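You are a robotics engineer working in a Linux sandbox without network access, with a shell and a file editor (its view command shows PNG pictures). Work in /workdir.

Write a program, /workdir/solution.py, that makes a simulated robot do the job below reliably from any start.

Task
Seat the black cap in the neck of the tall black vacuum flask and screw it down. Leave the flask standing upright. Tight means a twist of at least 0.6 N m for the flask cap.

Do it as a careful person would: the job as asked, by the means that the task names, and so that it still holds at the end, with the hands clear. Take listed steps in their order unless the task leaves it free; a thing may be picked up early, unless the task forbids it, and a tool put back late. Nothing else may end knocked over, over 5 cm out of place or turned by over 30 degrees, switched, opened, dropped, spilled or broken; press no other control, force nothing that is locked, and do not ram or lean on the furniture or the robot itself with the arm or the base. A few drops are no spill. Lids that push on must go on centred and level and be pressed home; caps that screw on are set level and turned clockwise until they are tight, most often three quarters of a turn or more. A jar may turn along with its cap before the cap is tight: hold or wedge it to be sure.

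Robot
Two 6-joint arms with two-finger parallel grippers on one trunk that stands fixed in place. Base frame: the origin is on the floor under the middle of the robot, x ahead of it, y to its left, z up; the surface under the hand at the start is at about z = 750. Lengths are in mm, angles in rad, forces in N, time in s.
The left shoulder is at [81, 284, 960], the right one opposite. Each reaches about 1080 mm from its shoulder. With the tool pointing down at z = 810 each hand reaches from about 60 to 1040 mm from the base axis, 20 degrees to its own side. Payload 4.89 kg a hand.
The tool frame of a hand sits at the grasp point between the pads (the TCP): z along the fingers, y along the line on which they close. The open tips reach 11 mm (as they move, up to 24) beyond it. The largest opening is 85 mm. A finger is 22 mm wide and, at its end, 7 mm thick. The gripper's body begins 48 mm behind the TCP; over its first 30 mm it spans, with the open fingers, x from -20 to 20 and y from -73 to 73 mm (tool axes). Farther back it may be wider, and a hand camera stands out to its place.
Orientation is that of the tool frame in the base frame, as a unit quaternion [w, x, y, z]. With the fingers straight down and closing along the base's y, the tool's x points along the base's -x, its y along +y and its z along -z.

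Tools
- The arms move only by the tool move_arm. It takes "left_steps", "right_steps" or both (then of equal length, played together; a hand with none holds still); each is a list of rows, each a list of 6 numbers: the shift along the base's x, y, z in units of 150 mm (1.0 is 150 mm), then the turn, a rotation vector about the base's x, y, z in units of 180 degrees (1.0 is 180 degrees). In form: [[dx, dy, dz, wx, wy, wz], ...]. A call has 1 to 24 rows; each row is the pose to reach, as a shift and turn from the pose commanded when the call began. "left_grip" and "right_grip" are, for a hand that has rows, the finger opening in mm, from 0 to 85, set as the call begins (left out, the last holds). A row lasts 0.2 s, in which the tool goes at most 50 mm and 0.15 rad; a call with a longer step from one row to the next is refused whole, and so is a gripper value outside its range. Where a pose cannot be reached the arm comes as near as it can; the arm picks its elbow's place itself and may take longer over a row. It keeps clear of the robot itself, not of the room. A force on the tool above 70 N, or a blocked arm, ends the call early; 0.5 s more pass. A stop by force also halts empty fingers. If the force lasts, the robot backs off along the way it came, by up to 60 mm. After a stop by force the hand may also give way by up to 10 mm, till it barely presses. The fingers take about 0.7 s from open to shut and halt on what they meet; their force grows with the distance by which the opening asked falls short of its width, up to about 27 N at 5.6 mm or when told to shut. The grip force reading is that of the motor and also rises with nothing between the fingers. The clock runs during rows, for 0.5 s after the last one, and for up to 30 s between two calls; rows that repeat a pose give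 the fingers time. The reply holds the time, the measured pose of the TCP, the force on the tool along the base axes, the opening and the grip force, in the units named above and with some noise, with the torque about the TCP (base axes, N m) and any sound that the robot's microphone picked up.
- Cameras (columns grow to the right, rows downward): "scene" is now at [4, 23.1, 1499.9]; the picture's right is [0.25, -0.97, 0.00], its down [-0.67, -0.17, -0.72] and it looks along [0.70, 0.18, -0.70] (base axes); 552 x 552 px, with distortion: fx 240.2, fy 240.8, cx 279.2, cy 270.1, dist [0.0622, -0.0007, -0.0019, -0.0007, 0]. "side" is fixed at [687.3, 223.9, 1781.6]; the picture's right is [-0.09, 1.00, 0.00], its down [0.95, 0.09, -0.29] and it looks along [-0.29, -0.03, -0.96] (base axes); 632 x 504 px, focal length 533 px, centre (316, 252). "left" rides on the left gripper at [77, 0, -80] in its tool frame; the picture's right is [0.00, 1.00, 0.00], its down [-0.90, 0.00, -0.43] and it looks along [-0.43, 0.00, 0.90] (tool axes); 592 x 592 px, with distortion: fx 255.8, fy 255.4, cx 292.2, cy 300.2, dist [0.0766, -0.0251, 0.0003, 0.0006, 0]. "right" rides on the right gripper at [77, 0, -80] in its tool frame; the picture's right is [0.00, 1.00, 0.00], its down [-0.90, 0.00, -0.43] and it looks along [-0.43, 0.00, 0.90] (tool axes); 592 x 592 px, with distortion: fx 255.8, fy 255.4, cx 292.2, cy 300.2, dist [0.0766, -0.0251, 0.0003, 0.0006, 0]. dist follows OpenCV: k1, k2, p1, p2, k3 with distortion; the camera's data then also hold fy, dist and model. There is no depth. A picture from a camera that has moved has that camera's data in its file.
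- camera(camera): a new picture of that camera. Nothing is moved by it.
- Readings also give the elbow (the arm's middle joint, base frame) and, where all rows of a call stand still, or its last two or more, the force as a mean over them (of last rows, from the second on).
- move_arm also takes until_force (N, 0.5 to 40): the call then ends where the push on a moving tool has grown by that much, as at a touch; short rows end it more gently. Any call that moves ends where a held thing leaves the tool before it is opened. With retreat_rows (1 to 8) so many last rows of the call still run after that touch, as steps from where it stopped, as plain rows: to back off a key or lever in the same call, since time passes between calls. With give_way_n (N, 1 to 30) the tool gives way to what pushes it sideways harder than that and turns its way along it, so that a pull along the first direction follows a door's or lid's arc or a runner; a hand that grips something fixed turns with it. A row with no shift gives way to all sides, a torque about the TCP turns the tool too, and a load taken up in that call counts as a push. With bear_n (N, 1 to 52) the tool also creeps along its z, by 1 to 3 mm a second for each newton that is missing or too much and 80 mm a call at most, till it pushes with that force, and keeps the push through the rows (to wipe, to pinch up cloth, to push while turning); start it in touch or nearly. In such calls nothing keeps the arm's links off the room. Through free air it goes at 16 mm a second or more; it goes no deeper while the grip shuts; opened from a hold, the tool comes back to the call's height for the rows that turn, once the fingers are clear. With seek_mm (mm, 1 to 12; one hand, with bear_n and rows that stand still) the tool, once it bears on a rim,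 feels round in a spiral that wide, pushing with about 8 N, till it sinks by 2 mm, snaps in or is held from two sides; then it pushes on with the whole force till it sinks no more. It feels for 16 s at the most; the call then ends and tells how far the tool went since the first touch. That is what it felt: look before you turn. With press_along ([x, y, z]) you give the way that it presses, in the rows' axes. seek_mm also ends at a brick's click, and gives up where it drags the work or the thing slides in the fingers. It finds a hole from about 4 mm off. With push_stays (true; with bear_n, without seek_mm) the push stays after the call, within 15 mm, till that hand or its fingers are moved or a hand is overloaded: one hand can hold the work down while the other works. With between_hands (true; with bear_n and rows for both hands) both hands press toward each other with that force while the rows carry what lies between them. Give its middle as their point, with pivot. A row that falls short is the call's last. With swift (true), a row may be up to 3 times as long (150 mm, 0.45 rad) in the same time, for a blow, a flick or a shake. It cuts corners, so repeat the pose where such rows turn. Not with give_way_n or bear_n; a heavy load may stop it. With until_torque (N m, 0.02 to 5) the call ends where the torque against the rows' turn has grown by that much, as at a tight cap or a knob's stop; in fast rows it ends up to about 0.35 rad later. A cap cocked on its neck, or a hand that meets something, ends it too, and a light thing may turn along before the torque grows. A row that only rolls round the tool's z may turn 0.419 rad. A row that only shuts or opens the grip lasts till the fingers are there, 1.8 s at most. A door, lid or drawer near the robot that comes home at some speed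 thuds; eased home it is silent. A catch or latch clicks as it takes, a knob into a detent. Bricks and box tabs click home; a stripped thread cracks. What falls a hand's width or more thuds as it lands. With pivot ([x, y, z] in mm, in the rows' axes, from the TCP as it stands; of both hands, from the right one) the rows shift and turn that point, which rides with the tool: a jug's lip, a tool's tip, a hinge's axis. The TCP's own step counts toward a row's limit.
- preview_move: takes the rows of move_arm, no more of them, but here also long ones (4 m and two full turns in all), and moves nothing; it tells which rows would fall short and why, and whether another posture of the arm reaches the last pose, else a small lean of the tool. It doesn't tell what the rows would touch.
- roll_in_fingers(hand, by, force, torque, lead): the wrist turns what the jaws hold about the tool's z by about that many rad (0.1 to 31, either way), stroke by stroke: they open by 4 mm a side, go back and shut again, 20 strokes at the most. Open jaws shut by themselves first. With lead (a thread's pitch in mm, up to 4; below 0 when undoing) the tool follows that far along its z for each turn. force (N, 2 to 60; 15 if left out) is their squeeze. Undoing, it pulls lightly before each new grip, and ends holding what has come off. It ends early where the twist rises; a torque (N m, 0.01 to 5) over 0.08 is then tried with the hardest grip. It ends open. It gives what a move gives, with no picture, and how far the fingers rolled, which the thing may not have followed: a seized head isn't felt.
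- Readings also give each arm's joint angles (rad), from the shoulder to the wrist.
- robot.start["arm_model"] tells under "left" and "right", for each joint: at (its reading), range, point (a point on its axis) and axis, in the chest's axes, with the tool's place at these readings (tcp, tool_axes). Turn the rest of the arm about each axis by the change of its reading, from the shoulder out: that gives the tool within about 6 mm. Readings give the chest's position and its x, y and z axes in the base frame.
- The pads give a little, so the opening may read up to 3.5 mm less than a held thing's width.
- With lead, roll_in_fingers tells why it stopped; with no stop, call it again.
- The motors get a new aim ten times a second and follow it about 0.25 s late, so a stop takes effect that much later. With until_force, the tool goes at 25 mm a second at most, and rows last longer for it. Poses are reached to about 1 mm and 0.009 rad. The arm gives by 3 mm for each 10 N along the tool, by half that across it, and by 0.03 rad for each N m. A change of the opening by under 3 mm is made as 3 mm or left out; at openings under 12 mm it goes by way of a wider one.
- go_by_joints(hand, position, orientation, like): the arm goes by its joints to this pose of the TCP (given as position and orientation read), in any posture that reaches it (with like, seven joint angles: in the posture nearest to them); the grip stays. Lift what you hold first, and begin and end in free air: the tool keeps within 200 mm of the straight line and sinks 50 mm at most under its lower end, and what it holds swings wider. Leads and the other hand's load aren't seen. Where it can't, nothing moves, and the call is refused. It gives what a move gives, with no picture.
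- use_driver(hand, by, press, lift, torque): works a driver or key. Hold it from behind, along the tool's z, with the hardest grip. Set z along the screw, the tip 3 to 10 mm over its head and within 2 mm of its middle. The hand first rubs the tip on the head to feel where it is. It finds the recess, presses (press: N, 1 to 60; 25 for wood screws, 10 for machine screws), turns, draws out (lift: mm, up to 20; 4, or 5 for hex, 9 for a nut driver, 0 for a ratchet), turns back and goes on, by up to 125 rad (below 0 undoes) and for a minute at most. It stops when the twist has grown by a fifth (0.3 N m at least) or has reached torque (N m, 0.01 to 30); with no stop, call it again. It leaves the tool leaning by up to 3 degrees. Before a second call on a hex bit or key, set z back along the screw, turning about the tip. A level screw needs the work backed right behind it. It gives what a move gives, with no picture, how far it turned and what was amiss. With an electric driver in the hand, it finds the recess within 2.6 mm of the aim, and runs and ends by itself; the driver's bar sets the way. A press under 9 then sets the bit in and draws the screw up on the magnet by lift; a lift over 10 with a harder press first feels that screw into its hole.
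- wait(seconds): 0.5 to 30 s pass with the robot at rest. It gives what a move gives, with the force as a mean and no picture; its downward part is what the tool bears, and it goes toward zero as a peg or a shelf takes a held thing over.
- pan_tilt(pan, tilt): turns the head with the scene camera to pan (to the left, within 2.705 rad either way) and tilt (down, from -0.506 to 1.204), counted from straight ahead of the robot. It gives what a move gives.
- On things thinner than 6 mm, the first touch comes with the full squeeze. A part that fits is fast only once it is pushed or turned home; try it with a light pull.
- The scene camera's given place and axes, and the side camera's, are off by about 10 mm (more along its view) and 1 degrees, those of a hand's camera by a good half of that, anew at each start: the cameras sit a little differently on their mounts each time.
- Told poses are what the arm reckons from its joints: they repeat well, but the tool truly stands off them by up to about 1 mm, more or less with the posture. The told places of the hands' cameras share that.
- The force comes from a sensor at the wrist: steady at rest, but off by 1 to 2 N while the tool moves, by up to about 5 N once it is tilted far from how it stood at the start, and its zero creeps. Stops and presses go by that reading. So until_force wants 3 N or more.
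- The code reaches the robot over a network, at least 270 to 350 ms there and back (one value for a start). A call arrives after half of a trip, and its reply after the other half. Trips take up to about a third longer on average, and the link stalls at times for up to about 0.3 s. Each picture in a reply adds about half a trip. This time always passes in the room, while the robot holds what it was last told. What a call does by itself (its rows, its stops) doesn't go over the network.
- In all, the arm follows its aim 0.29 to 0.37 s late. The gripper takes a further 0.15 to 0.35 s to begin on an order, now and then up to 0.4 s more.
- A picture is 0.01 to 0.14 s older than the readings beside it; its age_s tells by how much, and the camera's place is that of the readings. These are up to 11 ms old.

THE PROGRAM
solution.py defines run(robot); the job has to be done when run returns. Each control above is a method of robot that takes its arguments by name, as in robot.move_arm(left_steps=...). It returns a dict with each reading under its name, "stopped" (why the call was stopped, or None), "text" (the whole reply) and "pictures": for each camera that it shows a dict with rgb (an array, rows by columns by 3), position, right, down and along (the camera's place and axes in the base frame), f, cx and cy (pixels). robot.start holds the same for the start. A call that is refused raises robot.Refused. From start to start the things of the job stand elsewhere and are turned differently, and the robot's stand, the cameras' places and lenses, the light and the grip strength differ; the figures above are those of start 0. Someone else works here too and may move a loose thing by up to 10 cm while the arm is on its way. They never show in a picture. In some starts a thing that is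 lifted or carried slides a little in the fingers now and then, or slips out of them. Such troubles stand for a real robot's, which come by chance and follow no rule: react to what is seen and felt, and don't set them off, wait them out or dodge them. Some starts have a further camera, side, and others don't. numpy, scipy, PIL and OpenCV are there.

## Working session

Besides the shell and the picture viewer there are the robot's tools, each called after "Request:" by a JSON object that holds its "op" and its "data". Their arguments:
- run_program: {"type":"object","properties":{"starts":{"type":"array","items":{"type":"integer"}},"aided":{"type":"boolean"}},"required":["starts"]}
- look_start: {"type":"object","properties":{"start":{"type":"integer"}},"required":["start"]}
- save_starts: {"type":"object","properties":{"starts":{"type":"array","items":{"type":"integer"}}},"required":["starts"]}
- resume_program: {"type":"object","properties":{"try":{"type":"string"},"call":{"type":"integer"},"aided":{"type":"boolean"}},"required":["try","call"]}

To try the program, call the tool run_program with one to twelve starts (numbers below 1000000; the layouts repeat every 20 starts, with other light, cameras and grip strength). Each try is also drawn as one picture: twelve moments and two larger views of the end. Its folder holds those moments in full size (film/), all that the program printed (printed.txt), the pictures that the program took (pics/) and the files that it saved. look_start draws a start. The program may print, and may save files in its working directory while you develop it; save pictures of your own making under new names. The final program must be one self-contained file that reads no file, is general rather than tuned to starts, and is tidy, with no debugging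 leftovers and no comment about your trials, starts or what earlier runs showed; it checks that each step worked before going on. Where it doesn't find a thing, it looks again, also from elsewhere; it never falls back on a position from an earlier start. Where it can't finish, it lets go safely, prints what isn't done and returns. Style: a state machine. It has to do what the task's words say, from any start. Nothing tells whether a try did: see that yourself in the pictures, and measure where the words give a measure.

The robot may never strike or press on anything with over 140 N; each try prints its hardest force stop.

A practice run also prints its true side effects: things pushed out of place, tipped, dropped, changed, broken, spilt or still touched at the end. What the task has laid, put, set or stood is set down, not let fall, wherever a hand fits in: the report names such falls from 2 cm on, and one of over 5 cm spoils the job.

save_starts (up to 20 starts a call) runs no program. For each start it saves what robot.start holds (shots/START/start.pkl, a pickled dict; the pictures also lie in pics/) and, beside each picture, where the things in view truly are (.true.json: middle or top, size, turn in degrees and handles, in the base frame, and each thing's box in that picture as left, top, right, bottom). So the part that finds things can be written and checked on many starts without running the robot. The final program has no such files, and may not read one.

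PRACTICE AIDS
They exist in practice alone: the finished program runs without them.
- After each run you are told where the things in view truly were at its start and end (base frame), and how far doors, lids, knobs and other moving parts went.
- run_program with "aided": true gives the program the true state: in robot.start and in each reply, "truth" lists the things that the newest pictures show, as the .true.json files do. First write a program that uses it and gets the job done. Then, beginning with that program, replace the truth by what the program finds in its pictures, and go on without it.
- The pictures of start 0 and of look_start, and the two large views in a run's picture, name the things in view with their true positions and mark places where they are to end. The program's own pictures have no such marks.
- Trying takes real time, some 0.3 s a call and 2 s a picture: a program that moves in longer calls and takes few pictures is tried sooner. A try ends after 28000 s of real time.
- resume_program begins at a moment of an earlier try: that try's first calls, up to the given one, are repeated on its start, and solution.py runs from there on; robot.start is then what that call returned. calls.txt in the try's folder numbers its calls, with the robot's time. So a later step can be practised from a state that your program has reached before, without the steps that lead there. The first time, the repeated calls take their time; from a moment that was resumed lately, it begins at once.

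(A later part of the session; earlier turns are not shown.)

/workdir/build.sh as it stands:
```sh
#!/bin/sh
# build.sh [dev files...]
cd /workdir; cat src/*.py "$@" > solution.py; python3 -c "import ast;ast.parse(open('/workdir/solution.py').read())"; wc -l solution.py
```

Request:
{"op": "run_program", "data": {"starts": [1003,1011,197,199,194,196], "aided": true}}

```text
start 1003: the program ran to its end; ended at 323 s after 171 calls; force stops 0; side effects: none; picture: runs/041_start1003/film.png
truly, at the start (base frame, mm): vacuum flask middle [472.0, -5.0, 897.0], turned 69.0 degrees
truly, at the end (base frame, mm): vacuum flask middle [472.0, -5.0, 897.0], turned 68.0 degrees; flask cap middle [472.0, -5.0, 1046.0], turned -164.0 degrees
tipped by 5.0
The cap bore 0.90 N m after 350 degrees.
Done: the cap is screwed tight and the flask stands upright.
surv pinp cali insp assi gras aim seat hold scre rele chec 322.1 va [472.0, -5.0, 897.0] y68.0 t0 cap [472.0, -5.0, 1046.0] y-164.0 t0

start 1011: the program ran to its end; ended at 304 s after 160 calls; force stops 0; side effects: none; picture: runs/041_start1011/film.png
truly, at the start (base frame, mm): vacuum flask middle [399.0, -130.0, 897.0], turned 77.0 degrees
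truly, at the end (base frame, mm): vacuum flask middle [399.0, -129.0, 897.0], turned 79.0 degrees; flask cap middle [399.0, -129.0, 1046.0], turned -155.0 degrees
tipped by -3.5
The cap bore 0.93 N m after 349 degrees.
Done: the cap is screwed tight and the flask stands upright.
surv pinp cali insp assi gras aim seat hold scre rele chec 303.7 va [399.0, -129.0, 897.0] y79.0 t0 cap [399.0, -129.0, 1046.0] y-155.0 t0

start 197: the program ran to its end; ended at 441 s after 243 calls; force stops 0; side effects: none; picture: runs/041_start197/film.png
truly, at the start (base frame, mm): vacuum flask middle [856.0, -104.0, 897.0], turned 0.0 degrees
truly, at the end (base frame, mm): vacuum flask middle [855.0, -102.0, 897.0], turned -5.0 degrees; flask cap middle [855.0, -102.0, 1046.0], turned 142.0 degrees
truly, parts that move: laptop lid turns from 0 (shut) to 115 (open) degrees: 115.5 at the start, 115.5 to 115.5 on the way, 115.5 at the end
tipped by 7.0
The cap bore 0.96 N m after 352 degrees.
Done: the cap is screwed tight and the flask stands upright.
surv pinp cali insp assi gras aim seat hold scre rele chec 440.8 va [855.0, -102.0, 897.0] y-5.0 t0 cap [855.0, -102.0, 1046.0] y142.0 t0

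start 199: the program ran to its end; ended at 315 s after 161 calls; force stops 0; side effects: none; picture: runs/041_start199/film.png
truly, at the start (base frame, mm): vacuum flask middle [553.0, -147.0, 897.0], turned -27.0 degrees
truly, at the end (base frame, mm): vacuum flask middle [552.0, -147.0, 897.0], turned -30.0 degrees; flask cap middle [552.0, -147.0, 1046.0], turned -166.0 degrees
tipped by 3.5
The cap bore 0.83 N m after 349 degrees.
Done: the cap is screwed tight and the flask stands upright.
surv pinp cali insp assi gras aim seat hold scre rele chec 314.1 va [552.0, -147.0, 897.0] y-30.0 t0 cap [552.0, -147.0, 1046.0] y-166.0 t0

start 194: the program ran to its end; ended at 411 s after 225 calls; force stops 0; side effects: none; picture: runs/041_start194/film.png
truly, at the start (base frame, mm): vacuum flask middle [685.0, -319.0, 897.0], turned 29.0 degrees; wide lead plug middle [600.0, -419.0, 754.0], turned 90.0 degrees
truly, at the end (base frame, mm): vacuum flask middle [686.0, -319.0, 897.0], turned 26.0 degrees; flask cap middle [686.0, -319.0, 1046.0], turned 180.0 degrees; wide lead plug middle [600.0, -419.0, 754.0], turned 90.0 degrees
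tipped by 5.0
grasp: there is no clear way for the right hand
The cap bore 0.89 N m after 352 degrees.
Done: the cap is screwed tight and the flask stands upright.
surv swee pinp cali insp assi gras reco surv pinp insp assi gras aim seat hold scre rele chec 410.3 va [686.0, -319.0, 897.0] y26.0 t0 cap [686.0, -319.0, 1046.0] y180.0 t0

start 196: the program ran to its end; ended at 470 s after 254 calls; force stops 0; side effects: none; picture: runs/041_start196/film.png
truly, at the start (base frame, mm): vacuum flask middle [778.0, -189.0, 897.0], turned 80.0 degrees
truly, at the end (base frame, mm): vacuum flask middle [779.0, -189.0, 897.0], turned 69.0 degrees; flask cap middle [779.0, -189.0, 1046.0], turned -175.0 degrees
truly, parts that move: laptop lid turns from 0 (shut) to 115 (open) degrees: 115.5 at the start, 115.5 to 115.5 on the way, 115.5 at the end
tipped by 3.5
grasp: the right hand was stopped in row 6 (right hand): the held thing left the tool
The cap bore 0.86 N m after 358 degrees.
Done: the cap is screwed tight and the flask stands upright.
surv pinp cali insp assi gras reco surv swee pinp insp assi gras aim seat hold scre rele chec 469.7 va [779.0, -189.0, 897.0] y69.0 t0 cap [779.0, -189.0, 1046.0] y-175.0 t0
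```

```bash
cd /workdir; for r in runs/041_*; do echo $r; grep -A1 "STATE seat\|STATE hold" $r/log.txt | grep STATE | cut -c1-140; awk '/STATE seat/{c=1} /STATE hold/{c=0} c&&/STOP/{n++} END{print "touches",n}' $r/log.txt; grep -B1 "STATE seat" $r/log.txt | grep -o "off.*lean [0-9.]*"; done; sed -n '/STATE seat/,/STATE hold/p' runs/041_start197/log.txt | cut -c1-180 | head -60
```

```text
runs/041_start1003
STATE seat va [472.0, -5.0, 897.0] y69.0 t0 cap [475.0, 45.0, 1110.0] y-171.0 t7
STATE hold va [472.0, -5.0, 897.0] y69.0 t0 cap [472.0, -5.0, 1050.0] y-171.0 t0
touches 1
off [ -0.27  -0.64 -32.43] lean 0.0
runs/041_start1011
STATE seat va [399.0, -130.0, 897.0] y77.0 t0 cap [361.0, -101.0, 1119.0] y-166.0 t3
STATE hold va [399.0, -129.0, 897.0] y77.0 t0 cap [399.0, -129.0, 1050.0] y-166.0 t0
touches 1
off [  2.01  -1.58 -23.93] lean 0.0
runs/041_start194
STATE seat va [685.0, -319.0, 897.0] y29.0 t0 cap [663.0, -274.0, 1116.0] y175.0 t0
STATE hold va [686.0, -319.0, 897.0] y29.0 t0 cap [686.0, -319.0, 1050.0] y174.0 t0
touches 1
off [ -0.44   1.1  -25.91] lean 0.0
runs/041_start196
STATE seat va [778.0, -189.0, 897.0] y80.0 t0 cap [747.0, -148.0, 1116.0] y-175.0 t1
STATE hold va [778.0, -189.0, 897.0] y80.0 t0 cap [778.0, -189.0, 1050.0] y-174.0 t0
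touches 1
off [ -0.22   0.54 -26.54] lean 0.0
runs/041_start197
STATE seat va [856.0, -104.0, 897.0] y0.0 t0 cap [858.0, -91.0, 1131.0] y138.0 t7
STATE hold va [856.0, -103.0, 898.0] y-1.0 t0 cap [855.0, -104.0, 1050.0] y137.0 t0
touches 2
off [ -0.11   0.66 -25.72] lean 0.4537856055185257
runs/041_start199
STATE seat va [553.0, -147.0, 897.0] y-27.0 t0 cap [561.0, -98.0, 1116.0] y-174.0 t3
STATE hold va [552.0, -147.0, 898.0] y-28.0 t0 cap [552.0, -147.0, 1050.0] y-174.0 t0
touches 1
off [  0.2   -0.28 -26.3 ] lean 0.0
STATE seat va [856.0, -104.0, 897.0] y0.0 t0 cap [858.0, -91.0, 1131.0] y138.0 t7
   123.9 move r n3 [856.6, -104.3, 1100.2] w61.7 g39.2 F[0.8, -1.0, -0.2] T[0.12, 0.13, 0.0] 
   126.3 move r n7 [856.6, -104.3, 1077.3] w61.7 g39.4 F[0.4, -0.5, 0.1] T[0.03, 0.08, -0.02] 
   127.9 move r n3 [855.7, -105.0, 1075.2] w61.7 g39.0 F[0.5, -1.0, -0.2] T[0.11, 0.09, -0.03] 
   129.5 move r n3 [856.6, -104.3, 1076.0] w61.7 g39.4 F[0.4, -1.5, -0.3] T[0.18, 0.08, -0.01] 
   131.1 move r n3 [856.6, -105.5, 1075.8] w61.7 g39.3 F[0.6, -0.8, -0.5] T[0.08, 0.11, -0.01] 
   132.5 wait r n0 [856.6, -105.5, 1075.8] w61.7 g39.0 F[0.7, -0.9, -0.4] T[0.1, 0.11, -0.01] 
   134.5 move r n16 [856.2, -105.1, 1070.2] w61.7 g39.2 F[1.0, -0.5, 1.1] T[0.03, 0.13, -0.01] STOP stopped in row 6 (right hand): the force on the tool changed
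   136.5 move r n5 [856.1, -105.2, 1070.1] w61.7 g39.5 F[1.1, 0.0, 5.6] T[0.12, 0.21, -0.01] 
   137.8 wait r n0 [856.1, -105.2, 1070.1] w61.7 g39.6 F[0.9, -0.6, 5.8] T[0.17, 0.2, -0.01] 
   139.2 move r n2 [856.0, -105.0, 1073.6] w61.7 g39.2 F[1.1, -0.6, 0.1] T[0.04, 0.17, -0.01] 
   140.9 move r n3 [855.4, -103.9, 1075.7] w61.7 g39.5 F[1.9, -0.8, 0.0] T[0.07, 0.29, 0.03] 
   142.5 move r n3 [856.3, -104.2, 1075.5] w61.7 g39.3 F[1.3, -1.0, -0.7] T[0.13, 0.19, 0.01] 
   144.1 move r n3 [855.5, -103.8, 1076.2] w61.7 g39.2 F[1.1, -0.3, -0.5] T[0.04, 0.19, -0.02] 
   145.4 wait r n0 [855.5, -103.9, 1076.2] w61.7 g39.3 F[1.0, -0.7, -0.7] T[0.1, 0.17, -0.02] 
   149.0 move r n16 [855.7, -103.6, 1053.5] w61.7 g39.2 F[0.8, -0.5, 0.8] T[0.04, 0.11, 0.0] STOP stopped in row 13 (right hand): the force on the tool change
   150.4 move r n2 [855.5, -103.9, 1053.5] w61.7 g39.5 F[1.2, -0.4, 2.1] T[-0.18, 0.11, 0.02] 
  cpu 0.1 flask [ 855.59 -102.94 1045.  ] cap [600.64 120.38   0.     0.  ] leads [(601, 120)] off [ -0.71   1.62 -25.72] lean 0.4537856055185257 right [-25.26  82.68  92.68   2.68
STATE hold va [856.0, -103.0, 898.0] y-1.0 t0 cap [855.0, -104.0, 1050.0] y137.0 t0
```

```bash
cd /workdir && ./build.sh && cp solution.py dev/solution_v2.txt && md5sum solution.py
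```

```text
1436 solution.py
acbe23338cafa83e46d5860e6e63217c  solution.py
```

Request:
{"op": "run_program", "data": {"starts": [2012,2013,2014,2015,2016,2017,2018,2019,2020,2021,2022,2023]}}

```text
start 2012: the program ran to its end; ended at 356 s after 192 calls; force stops 0; side effects: none; picture: runs/042_start2012/film.png
truly, at the start (base frame, mm): vacuum flask middle [791.0, 100.0, 897.0], turned -113.0 degrees
truly, at the end (base frame, mm): vacuum flask middle [791.0, 100.0, 897.0], turned -116.0 degrees; flask cap middle [791.0, 100.0, 1046.0], turned -145.0 degrees
The cap bore 0.81 N m after 350 degrees.
Done: the cap is screwed tight and the flask stands upright.

start 2013: the program ran to its end; ended at 351 s after 177 calls; force stops 0; side effects: none; picture: runs/042_start2013/film.png
truly, at the start (base frame, mm): vacuum flask middle [781.0, -88.0, 897.0], turned -157.0 degrees; flask cap middle [550.0, 120.0, 773.0], turned 90.0 degrees
truly, at the end (base frame, mm): vacuum flask middle [780.0, -88.0, 897.0], turned -161.0 degrees; flask cap middle [780.0, -88.0, 1046.0], turned -166.0 degrees
truly, parts that move: laptop lid turns from 0 (shut) to 115 (open) degrees: 115.5 at the start, 115.5 to 115.5 on the way, 115.5 at the end
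The cap bore 0.81 N m after 350 degrees.
Done: the cap is screwed tight and the flask stands upright.

start 2014: the program ran to its end; ended at 310 s after 164 calls; force stops 0; side effects: none; picture: runs/042_start2014/film.png
truly, at the start (base frame, mm): vacuum flask middle [685.0, -319.0, 897.0], turned 29.0 degrees
truly, at the end (base frame, mm): vacuum flask middle [685.0, -318.0, 897.0], turned 30.0 degrees; flask cap middle [685.0, -318.0, 1046.0], turned -177.0 degrees; wide lead plug middle [600.0, -419.0, 754.0], turned 90.0 degrees
The cap bore 0.81 N m after 347 degrees.
Done: the cap is screwed tight and the flask stands upright.

start 2015: the program ran to its end; ended at 329 s after 169 calls; force stops 0; side effects: none; picture: runs/042_start2015/film.png
truly, at the start (base frame, mm): vacuum flask middle [521.0, -95.0, 897.0], turned 61.0 degrees
truly, at the end (base frame, mm): vacuum flask middle [521.0, -97.0, 897.0], turned 58.0 degrees; flask cap middle [521.0, -97.0, 1046.0], turned -161.0 degrees
The cap bore 0.92 N m after 352 degrees.
Done: the cap is screwed tight and the flask stands upright.

start 2016: the program ran to its end; ended at 649 s after 319 calls; force stops 0; side effects: none; picture: runs/042_start2016/film.png
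truly, at the start (base frame, mm): vacuum flask middle [778.0, -189.0, 897.0], turned 80.0 degrees
truly, at the end (base frame, mm): vacuum flask middle [778.0, -189.0, 897.0], turned 67.0 degrees; flask cap middle [778.0, -189.0, 1046.0], turned 31.0 degrees
grasp: the right hand was stopped in row 8 (right hand): the held thing left the tool
transfer: the right hand was stopped in row 24 (right hand): the held thing left the tool
The cap bore 0.80 N m after 360 degrees.
Done: the cap is screwed tight and the flask stands upright.

start 2017: the program ran to its end; ended at 389 s after 196 calls; force stops 0; side effects: none; picture: runs/042_start2017/film.png
truly, at the start (base frame, mm): vacuum flask middle [856.0, -104.0, 897.0], turned 0.0 degrees
truly, at the end (base frame, mm): vacuum flask middle [855.0, -103.0, 897.0], turned -3.0 degrees; flask cap middle [855.0, -103.0, 1046.0], turned 145.0 degrees
truly, parts that move: laptop lid turns from 0 (shut) to 115 (open) degrees: 115.5 at the start, 115.5 to 115.5 on the way, 115.5 at the end
The cap bore 0.88 N m after 350 degrees.
Done: the cap is screwed tight and the flask stands upright.

start 2018: the program ran to its end; ended at 313 s after 164 calls; force stops 0; side effects: none; picture: runs/042_start2018/film.png
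truly, at the start (base frame, mm): vacuum flask middle [589.0, -13.0, 897.0], turned 177.0 degrees; flask cap middle [650.0, 170.0, 773.0], turned 90.0 degrees
truly, at the end (base frame, mm): vacuum flask middle [589.0, -13.0, 897.0], turned 176.0 degrees; flask cap middle [589.0, -13.0, 1046.0], turned -160.0 degrees
The cap bore 0.94 N m after 350 degrees.
Done: the cap is screwed tight and the flask stands upright.

start 2019: the program ran to its end; ended at 314 s after 163 calls; force stops 0; side effects: none; picture: runs/042_start2019/film.png
truly, at the start (base frame, mm): vacuum flask middle [553.0, -147.0, 897.0], turned -27.0 degrees; flask cap middle [650.0, 120.0, 773.0], turned 90.0 degrees
truly, at the end (base frame, mm): vacuum flask middle [554.0, -147.0, 897.0], turned -30.0 degrees; flask cap middle [554.0, -147.0, 1046.0], turned -169.0 degrees
The cap bore 0.85 N m after 351 degrees.
Done: the cap is screwed tight and the flask stands upright.

start 2020: the program ran to its end; ended at 314 s after 163 calls; force stops 0; side effects: none; picture: runs/042_start2020/film.png
truly, at the start (base frame, mm): vacuum flask middle [692.0, 175.0, 897.0], turned 32.0 degrees
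truly, at the end (base frame, mm): vacuum flask middle [692.0, 175.0, 897.0], turned 31.0 degrees; flask cap middle [692.0, 175.0, 1046.0], turned -140.0 degrees
The cap bore 0.82 N m after 349 degrees.
Done: the cap is screwed tight and the flask stands upright.

start 2021: the program ran to its end; ended at 323 s after 168 calls; force stops 0; side effects: none; picture: runs/042_start2021/film.png
truly, at the start (base frame, mm): vacuum flask middle [439.0, 17.0, 897.0], turned -32.0 degrees
truly, at the end (base frame, mm): vacuum flask middle [439.0, 16.0, 897.0], turned -35.0 degrees; flask cap middle [439.0, 16.0, 1046.0], turned -162.0 degrees
The cap bore 0.81 N m after 349 degrees.
Done: the cap is screwed tight and the flask stands upright.

start 2022: the program ran to its end; ended at 552 s after 262 calls; force stops 0; side effects: none; picture: runs/042_start2022/film.png
truly, at the start (base frame, mm): vacuum flask middle [691.0, -197.0, 897.0], turned -116.0 degrees; flask cap middle [600.0, 120.0, 773.0], turned 90.0 degrees
truly, at the end (base frame, mm): vacuum flask middle [691.0, -197.0, 897.0], turned -117.0 degrees; flask cap middle [691.0, -197.0, 1046.0], turned 29.0 degrees
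aim: the right hand was stopped in row 6 (right hand): the held thing left the tool
The cap bore 0.83 N m after 350 degrees.
Done: the cap is screwed tight and the flask stands upright.

start 2023: the program ran to its end; ended at 305 s after 165 calls; force stops 0; side effects: none; picture: runs/042_start2023/film.png
truly, at the start (base frame, mm): vacuum flask middle [472.0, -5.0, 897.0], turned 69.0 degrees
truly, at the end (base frame, mm): vacuum flask middle [472.0, -5.0, 897.0], turned 70.0 degrees; flask cap middle [472.0, -5.0, 1046.0], turned -154.0 degrees
The cap bore 0.85 N m after 346 degrees.
Done: the cap is screwed tight and the flask stands upright.
```

View /workdir/runs/042_start2016/film.png

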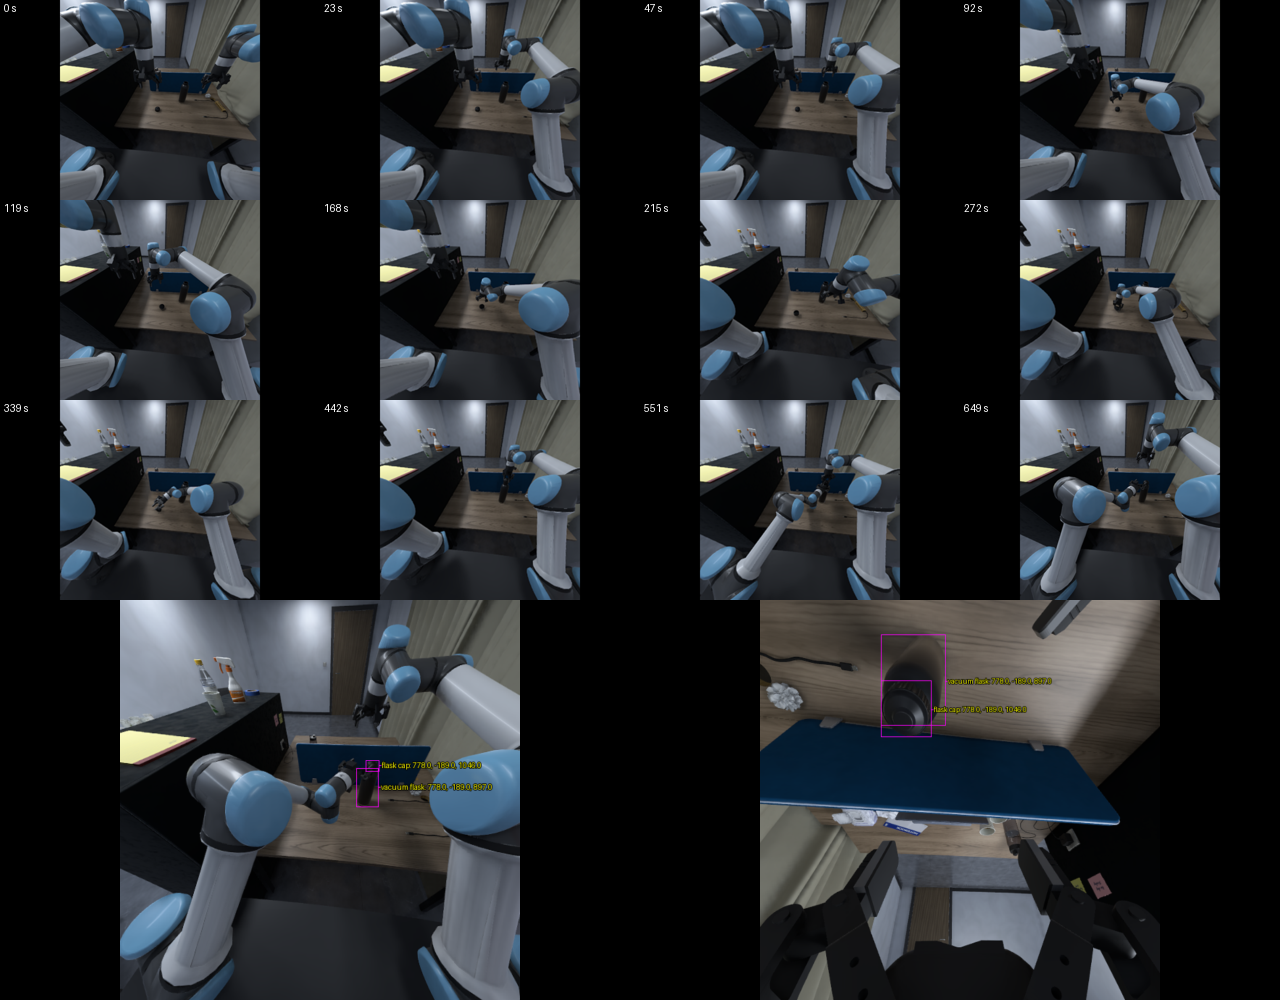

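Request:
{"op": "run_program", "data": {"starts": [3004,3005,3006,3007,3008,3009,3010,3011,3012,3013,3014,3017]}}

```text
start 3004: the program ran to its end; ended at 315 s after 159 calls; force stops 0; side effects: none; picture: runs/043_start3004/film.png
truly, at the start (base frame, mm): vacuum flask middle [448.0, -127.0, 897.0], turned 53.0 degrees; flask cap middle [600.0, 170.0, 773.0], turned 90.0 degrees
truly, at the end (base frame, mm): vacuum flask middle [448.0, -126.0, 897.0], turned 56.0 degrees; flask cap middle [448.0, -126.0, 1046.0], turned -155.0 degrees
The cap bore 0.83 N m after 345 degrees.
Done: the cap is screwed tight and the flask stands upright.

start 3005: the program ran to its end; ended at 326 s after 169 calls; force stops 0; side effects: none; picture: runs/043_start3005/film.png
truly, at the start (base frame, mm): vacuum flask middle [743.0, -252.0, 897.0], turned -140.0 degrees
truly, at the end (base frame, mm): vacuum flask middle [742.0, -253.0, 897.0], turned -143.0 degrees; flask cap middle [742.0, -253.0, 1046.0], turned 178.0 degrees
The cap bore 0.96 N m after 354 degrees.
Done: the cap is screwed tight and the flask stands upright.

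start 3006: the program ran to its end; ended at 331 s after 177 calls; force stops 0; side effects: none; picture: runs/043_start3006/film.png
truly, at the start (base frame, mm): vacuum flask middle [425.0, -176.0, 897.0], turned -40.0 degrees
truly, at the end (base frame, mm): vacuum flask middle [425.0, -176.0, 897.0], turned -50.0 degrees; flask cap middle [425.0, -176.0, 1046.0], turned -169.0 degrees
The cap bore 0.83 N m after 356 degrees.
Done: the cap is screwed tight and the flask stands upright.

start 3007: the program ran to its end; ended at 290 s after 161 calls; force stops 0; side effects: none; picture: runs/043_start3007/film.png
truly, at the start (base frame, mm): vacuum flask middle [609.0, 55.0, 897.0], turned 20.0 degrees
truly, at the end (base frame, mm): vacuum flask middle [609.0, 55.0, 897.0], turned 16.0 degrees; flask cap middle [609.0, 55.0, 1046.0], turned -102.0 degrees
The cap bore 0.80 N m after 350 degrees.
Done: the cap is screwed tight and the flask stands upright.

start 3008: the program ran to its end; ended at 563 s after 312 calls; force stops 0; side effects: none; picture: runs/043_start3008/film.png
truly, at the start (base frame, mm): vacuum flask middle [704.0, -134.0, 897.0], turned -126.0 degrees; flask cap middle [450.0, 170.0, 773.0], turned 90.0 degrees
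truly, at the end (base frame, mm): vacuum flask middle [702.0, -135.0, 897.0], turned -133.0 degrees; flask cap middle [702.0, -135.0, 1046.0], turned -137.0 degrees
truly, parts that move: laptop lid turns from 0 (shut) to 115 (open) degrees: 115.5 at the start, 115.5 to 115.5 on the way, 115.5 at the end
aim: the right hand was stopped in row 5 (right hand): the held thing left the tool
The cap bore 0.85 N m after 354 degrees.
Done: the cap is screwed tight and the flask stands upright.

start 3009: the program ran to its end; ended at 1196 s after 562 calls; force stops 0; side effects: none; picture: runs/043_start3009/film.png
truly, at the start (base frame, mm): vacuum flask middle [525.0, -8.0, 897.0], turned 62.0 degrees
truly, at the end (base frame, mm): vacuum flask middle [525.0, -8.0, 897.0], turned 54.0 degrees; flask cap middle [525.0, -8.0, 1046.0], turned -163.0 degrees
aim: the left hand was stopped in row 6 (left hand): the held thing left the tool
transfer: the left hand was stopped in row 9 (left hand): the held thing left the tool
transfer: the left hand was stopped in row 4 (left hand): the held thing left the tool
transfer: the left hand was stopped in row 19 (left hand): the held thing left the tool
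transfer: the right hand was stopped in row 4 (right hand): the held thing left the tool
grasp: the left hand was stopped in row 11 (left hand): the held thing left the tool
The cap bore 0.86 N m after 357 degrees.
Done: the cap is screwed tight and the flask stands upright.

start 3010: the program ran to its end; ended at 327 s after 183 calls; force stops 0; side effects: none; picture: runs/043_start3010/film.png
truly, at the start (base frame, mm): vacuum flask middle [609.0, 4.0, 897.0], turned 165.0 degrees
truly, at the end (base frame, mm): vacuum flask middle [610.0, 4.0, 897.0], turned 152.0 degrees; flask cap middle [610.0, 4.0, 1046.0], turned -133.0 degrees
The cap bore 0.83 N m after 360 degrees.
Done: the cap is screwed tight and the flask stands upright.

start 3011: the program ran to its end; ended at 308 s after 170 calls; force stops 0; side effects: none; picture: runs/043_start3011/film.png
truly, at the start (base frame, mm): vacuum flask middle [399.0, -130.0, 897.0], turned 77.0 degrees; flask cap middle [550.0, 120.0, 773.0], turned 90.0 degrees
truly, at the end (base frame, mm): vacuum flask middle [398.0, -129.0, 897.0], turned 79.0 degrees; flask cap middle [398.0, -129.0, 1046.0], turned -154.0 degrees
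The cap bore 0.83 N m after 347 degrees.
Done: the cap is screwed tight and the flask stands upright.

start 3012: the program ran to its end; ended at 359 s after 201 calls; force stops 0; side effects: none; picture: runs/043_start3012/film.png
truly, at the start (base frame, mm): vacuum flask middle [791.0, 100.0, 897.0], turned -113.0 degrees; flask cap middle [600.0, 170.0, 773.0], turned 90.0 degrees
truly, at the end (base frame, mm): vacuum flask middle [792.0, 101.0, 897.0], turned -117.0 degrees; flask cap middle [792.0, 101.0, 1046.0], turned -146.0 degrees
The cap bore 0.83 N m after 352 degrees.
Done: the cap is screwed tight and the flask stands upright.

start 3013: the program ran to its end; ended at 316 s after 165 calls; force stops 0; side effects: none; picture: runs/043_start3013/film.png
truly, at the start (base frame, mm): vacuum flask middle [781.0, -88.0, 897.0], turned -157.0 degrees
truly, at the end (base frame, mm): vacuum flask middle [781.0, -88.0, 897.0], turned -160.0 degrees; flask cap middle [781.0, -88.0, 1046.0], turned -167.0 degrees
truly, parts that move: laptop lid turns from 0 (shut) to 115 (open) degrees: 115.5 at the start, 115.5 to 115.5 on the way, 115.5 at the end
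The cap bore 0.95 N m after 352 degrees.
Done: the cap is screwed tight and the flask stands upright.

start 3014: the program ran to its end; ended at 313 s after 165 calls; force stops 0; side effects: none; picture: runs/043_start3014/film.png
truly, at the start (base frame, mm): vacuum flask middle [685.0, -319.0, 897.0], turned 29.0 degrees
truly, at the end (base frame, mm): vacuum flask middle [685.0, -318.0, 897.0], turned 25.0 degrees; flask cap middle [685.0, -318.0, 1046.0], turned 180.0 degrees; wide lead plug middle [600.0, -419.0, 754.0], turned 90.0 degrees
The cap bore 0.81 N m after 352 degrees.
Done: the cap is screwed tight and the flask stands upright.

start 3017: the program ran to its end; ended at 432 s after 253 calls; force stops 0; side effects: none; picture: runs/043_start3017/film.png
truly, at the start (base frame, mm): vacuum flask middle [856.0, -104.0, 897.0], turned 0.0 degrees; flask cap middle [600.0, 120.0, 773.0], turned 90.0 degrees
truly, at the end (base frame, mm): vacuum flask middle [856.0, -104.0, 897.0], turned -2.0 degrees; flask cap middle [856.0, -104.0, 1046.0], turned 144.0 degrees
truly, parts that move: laptop lid turns from 0 (shut) to 115 (open) degrees: 115.5 at the start, 115.5 to 115.5 on the way, 115.5 at the end
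The cap bore 0.89 N m after 352 degrees.
Done: the cap is screwed tight and the flask stands upright.
```

```bash
cd /workdir && md5sum solution.py && wc -l solution.py && python3 -m py_compile solution.py && echo compiled
```

```text
acbe23338cafa83e46d5860e6e63217c  solution.py
1436 solution.py
compiled
```

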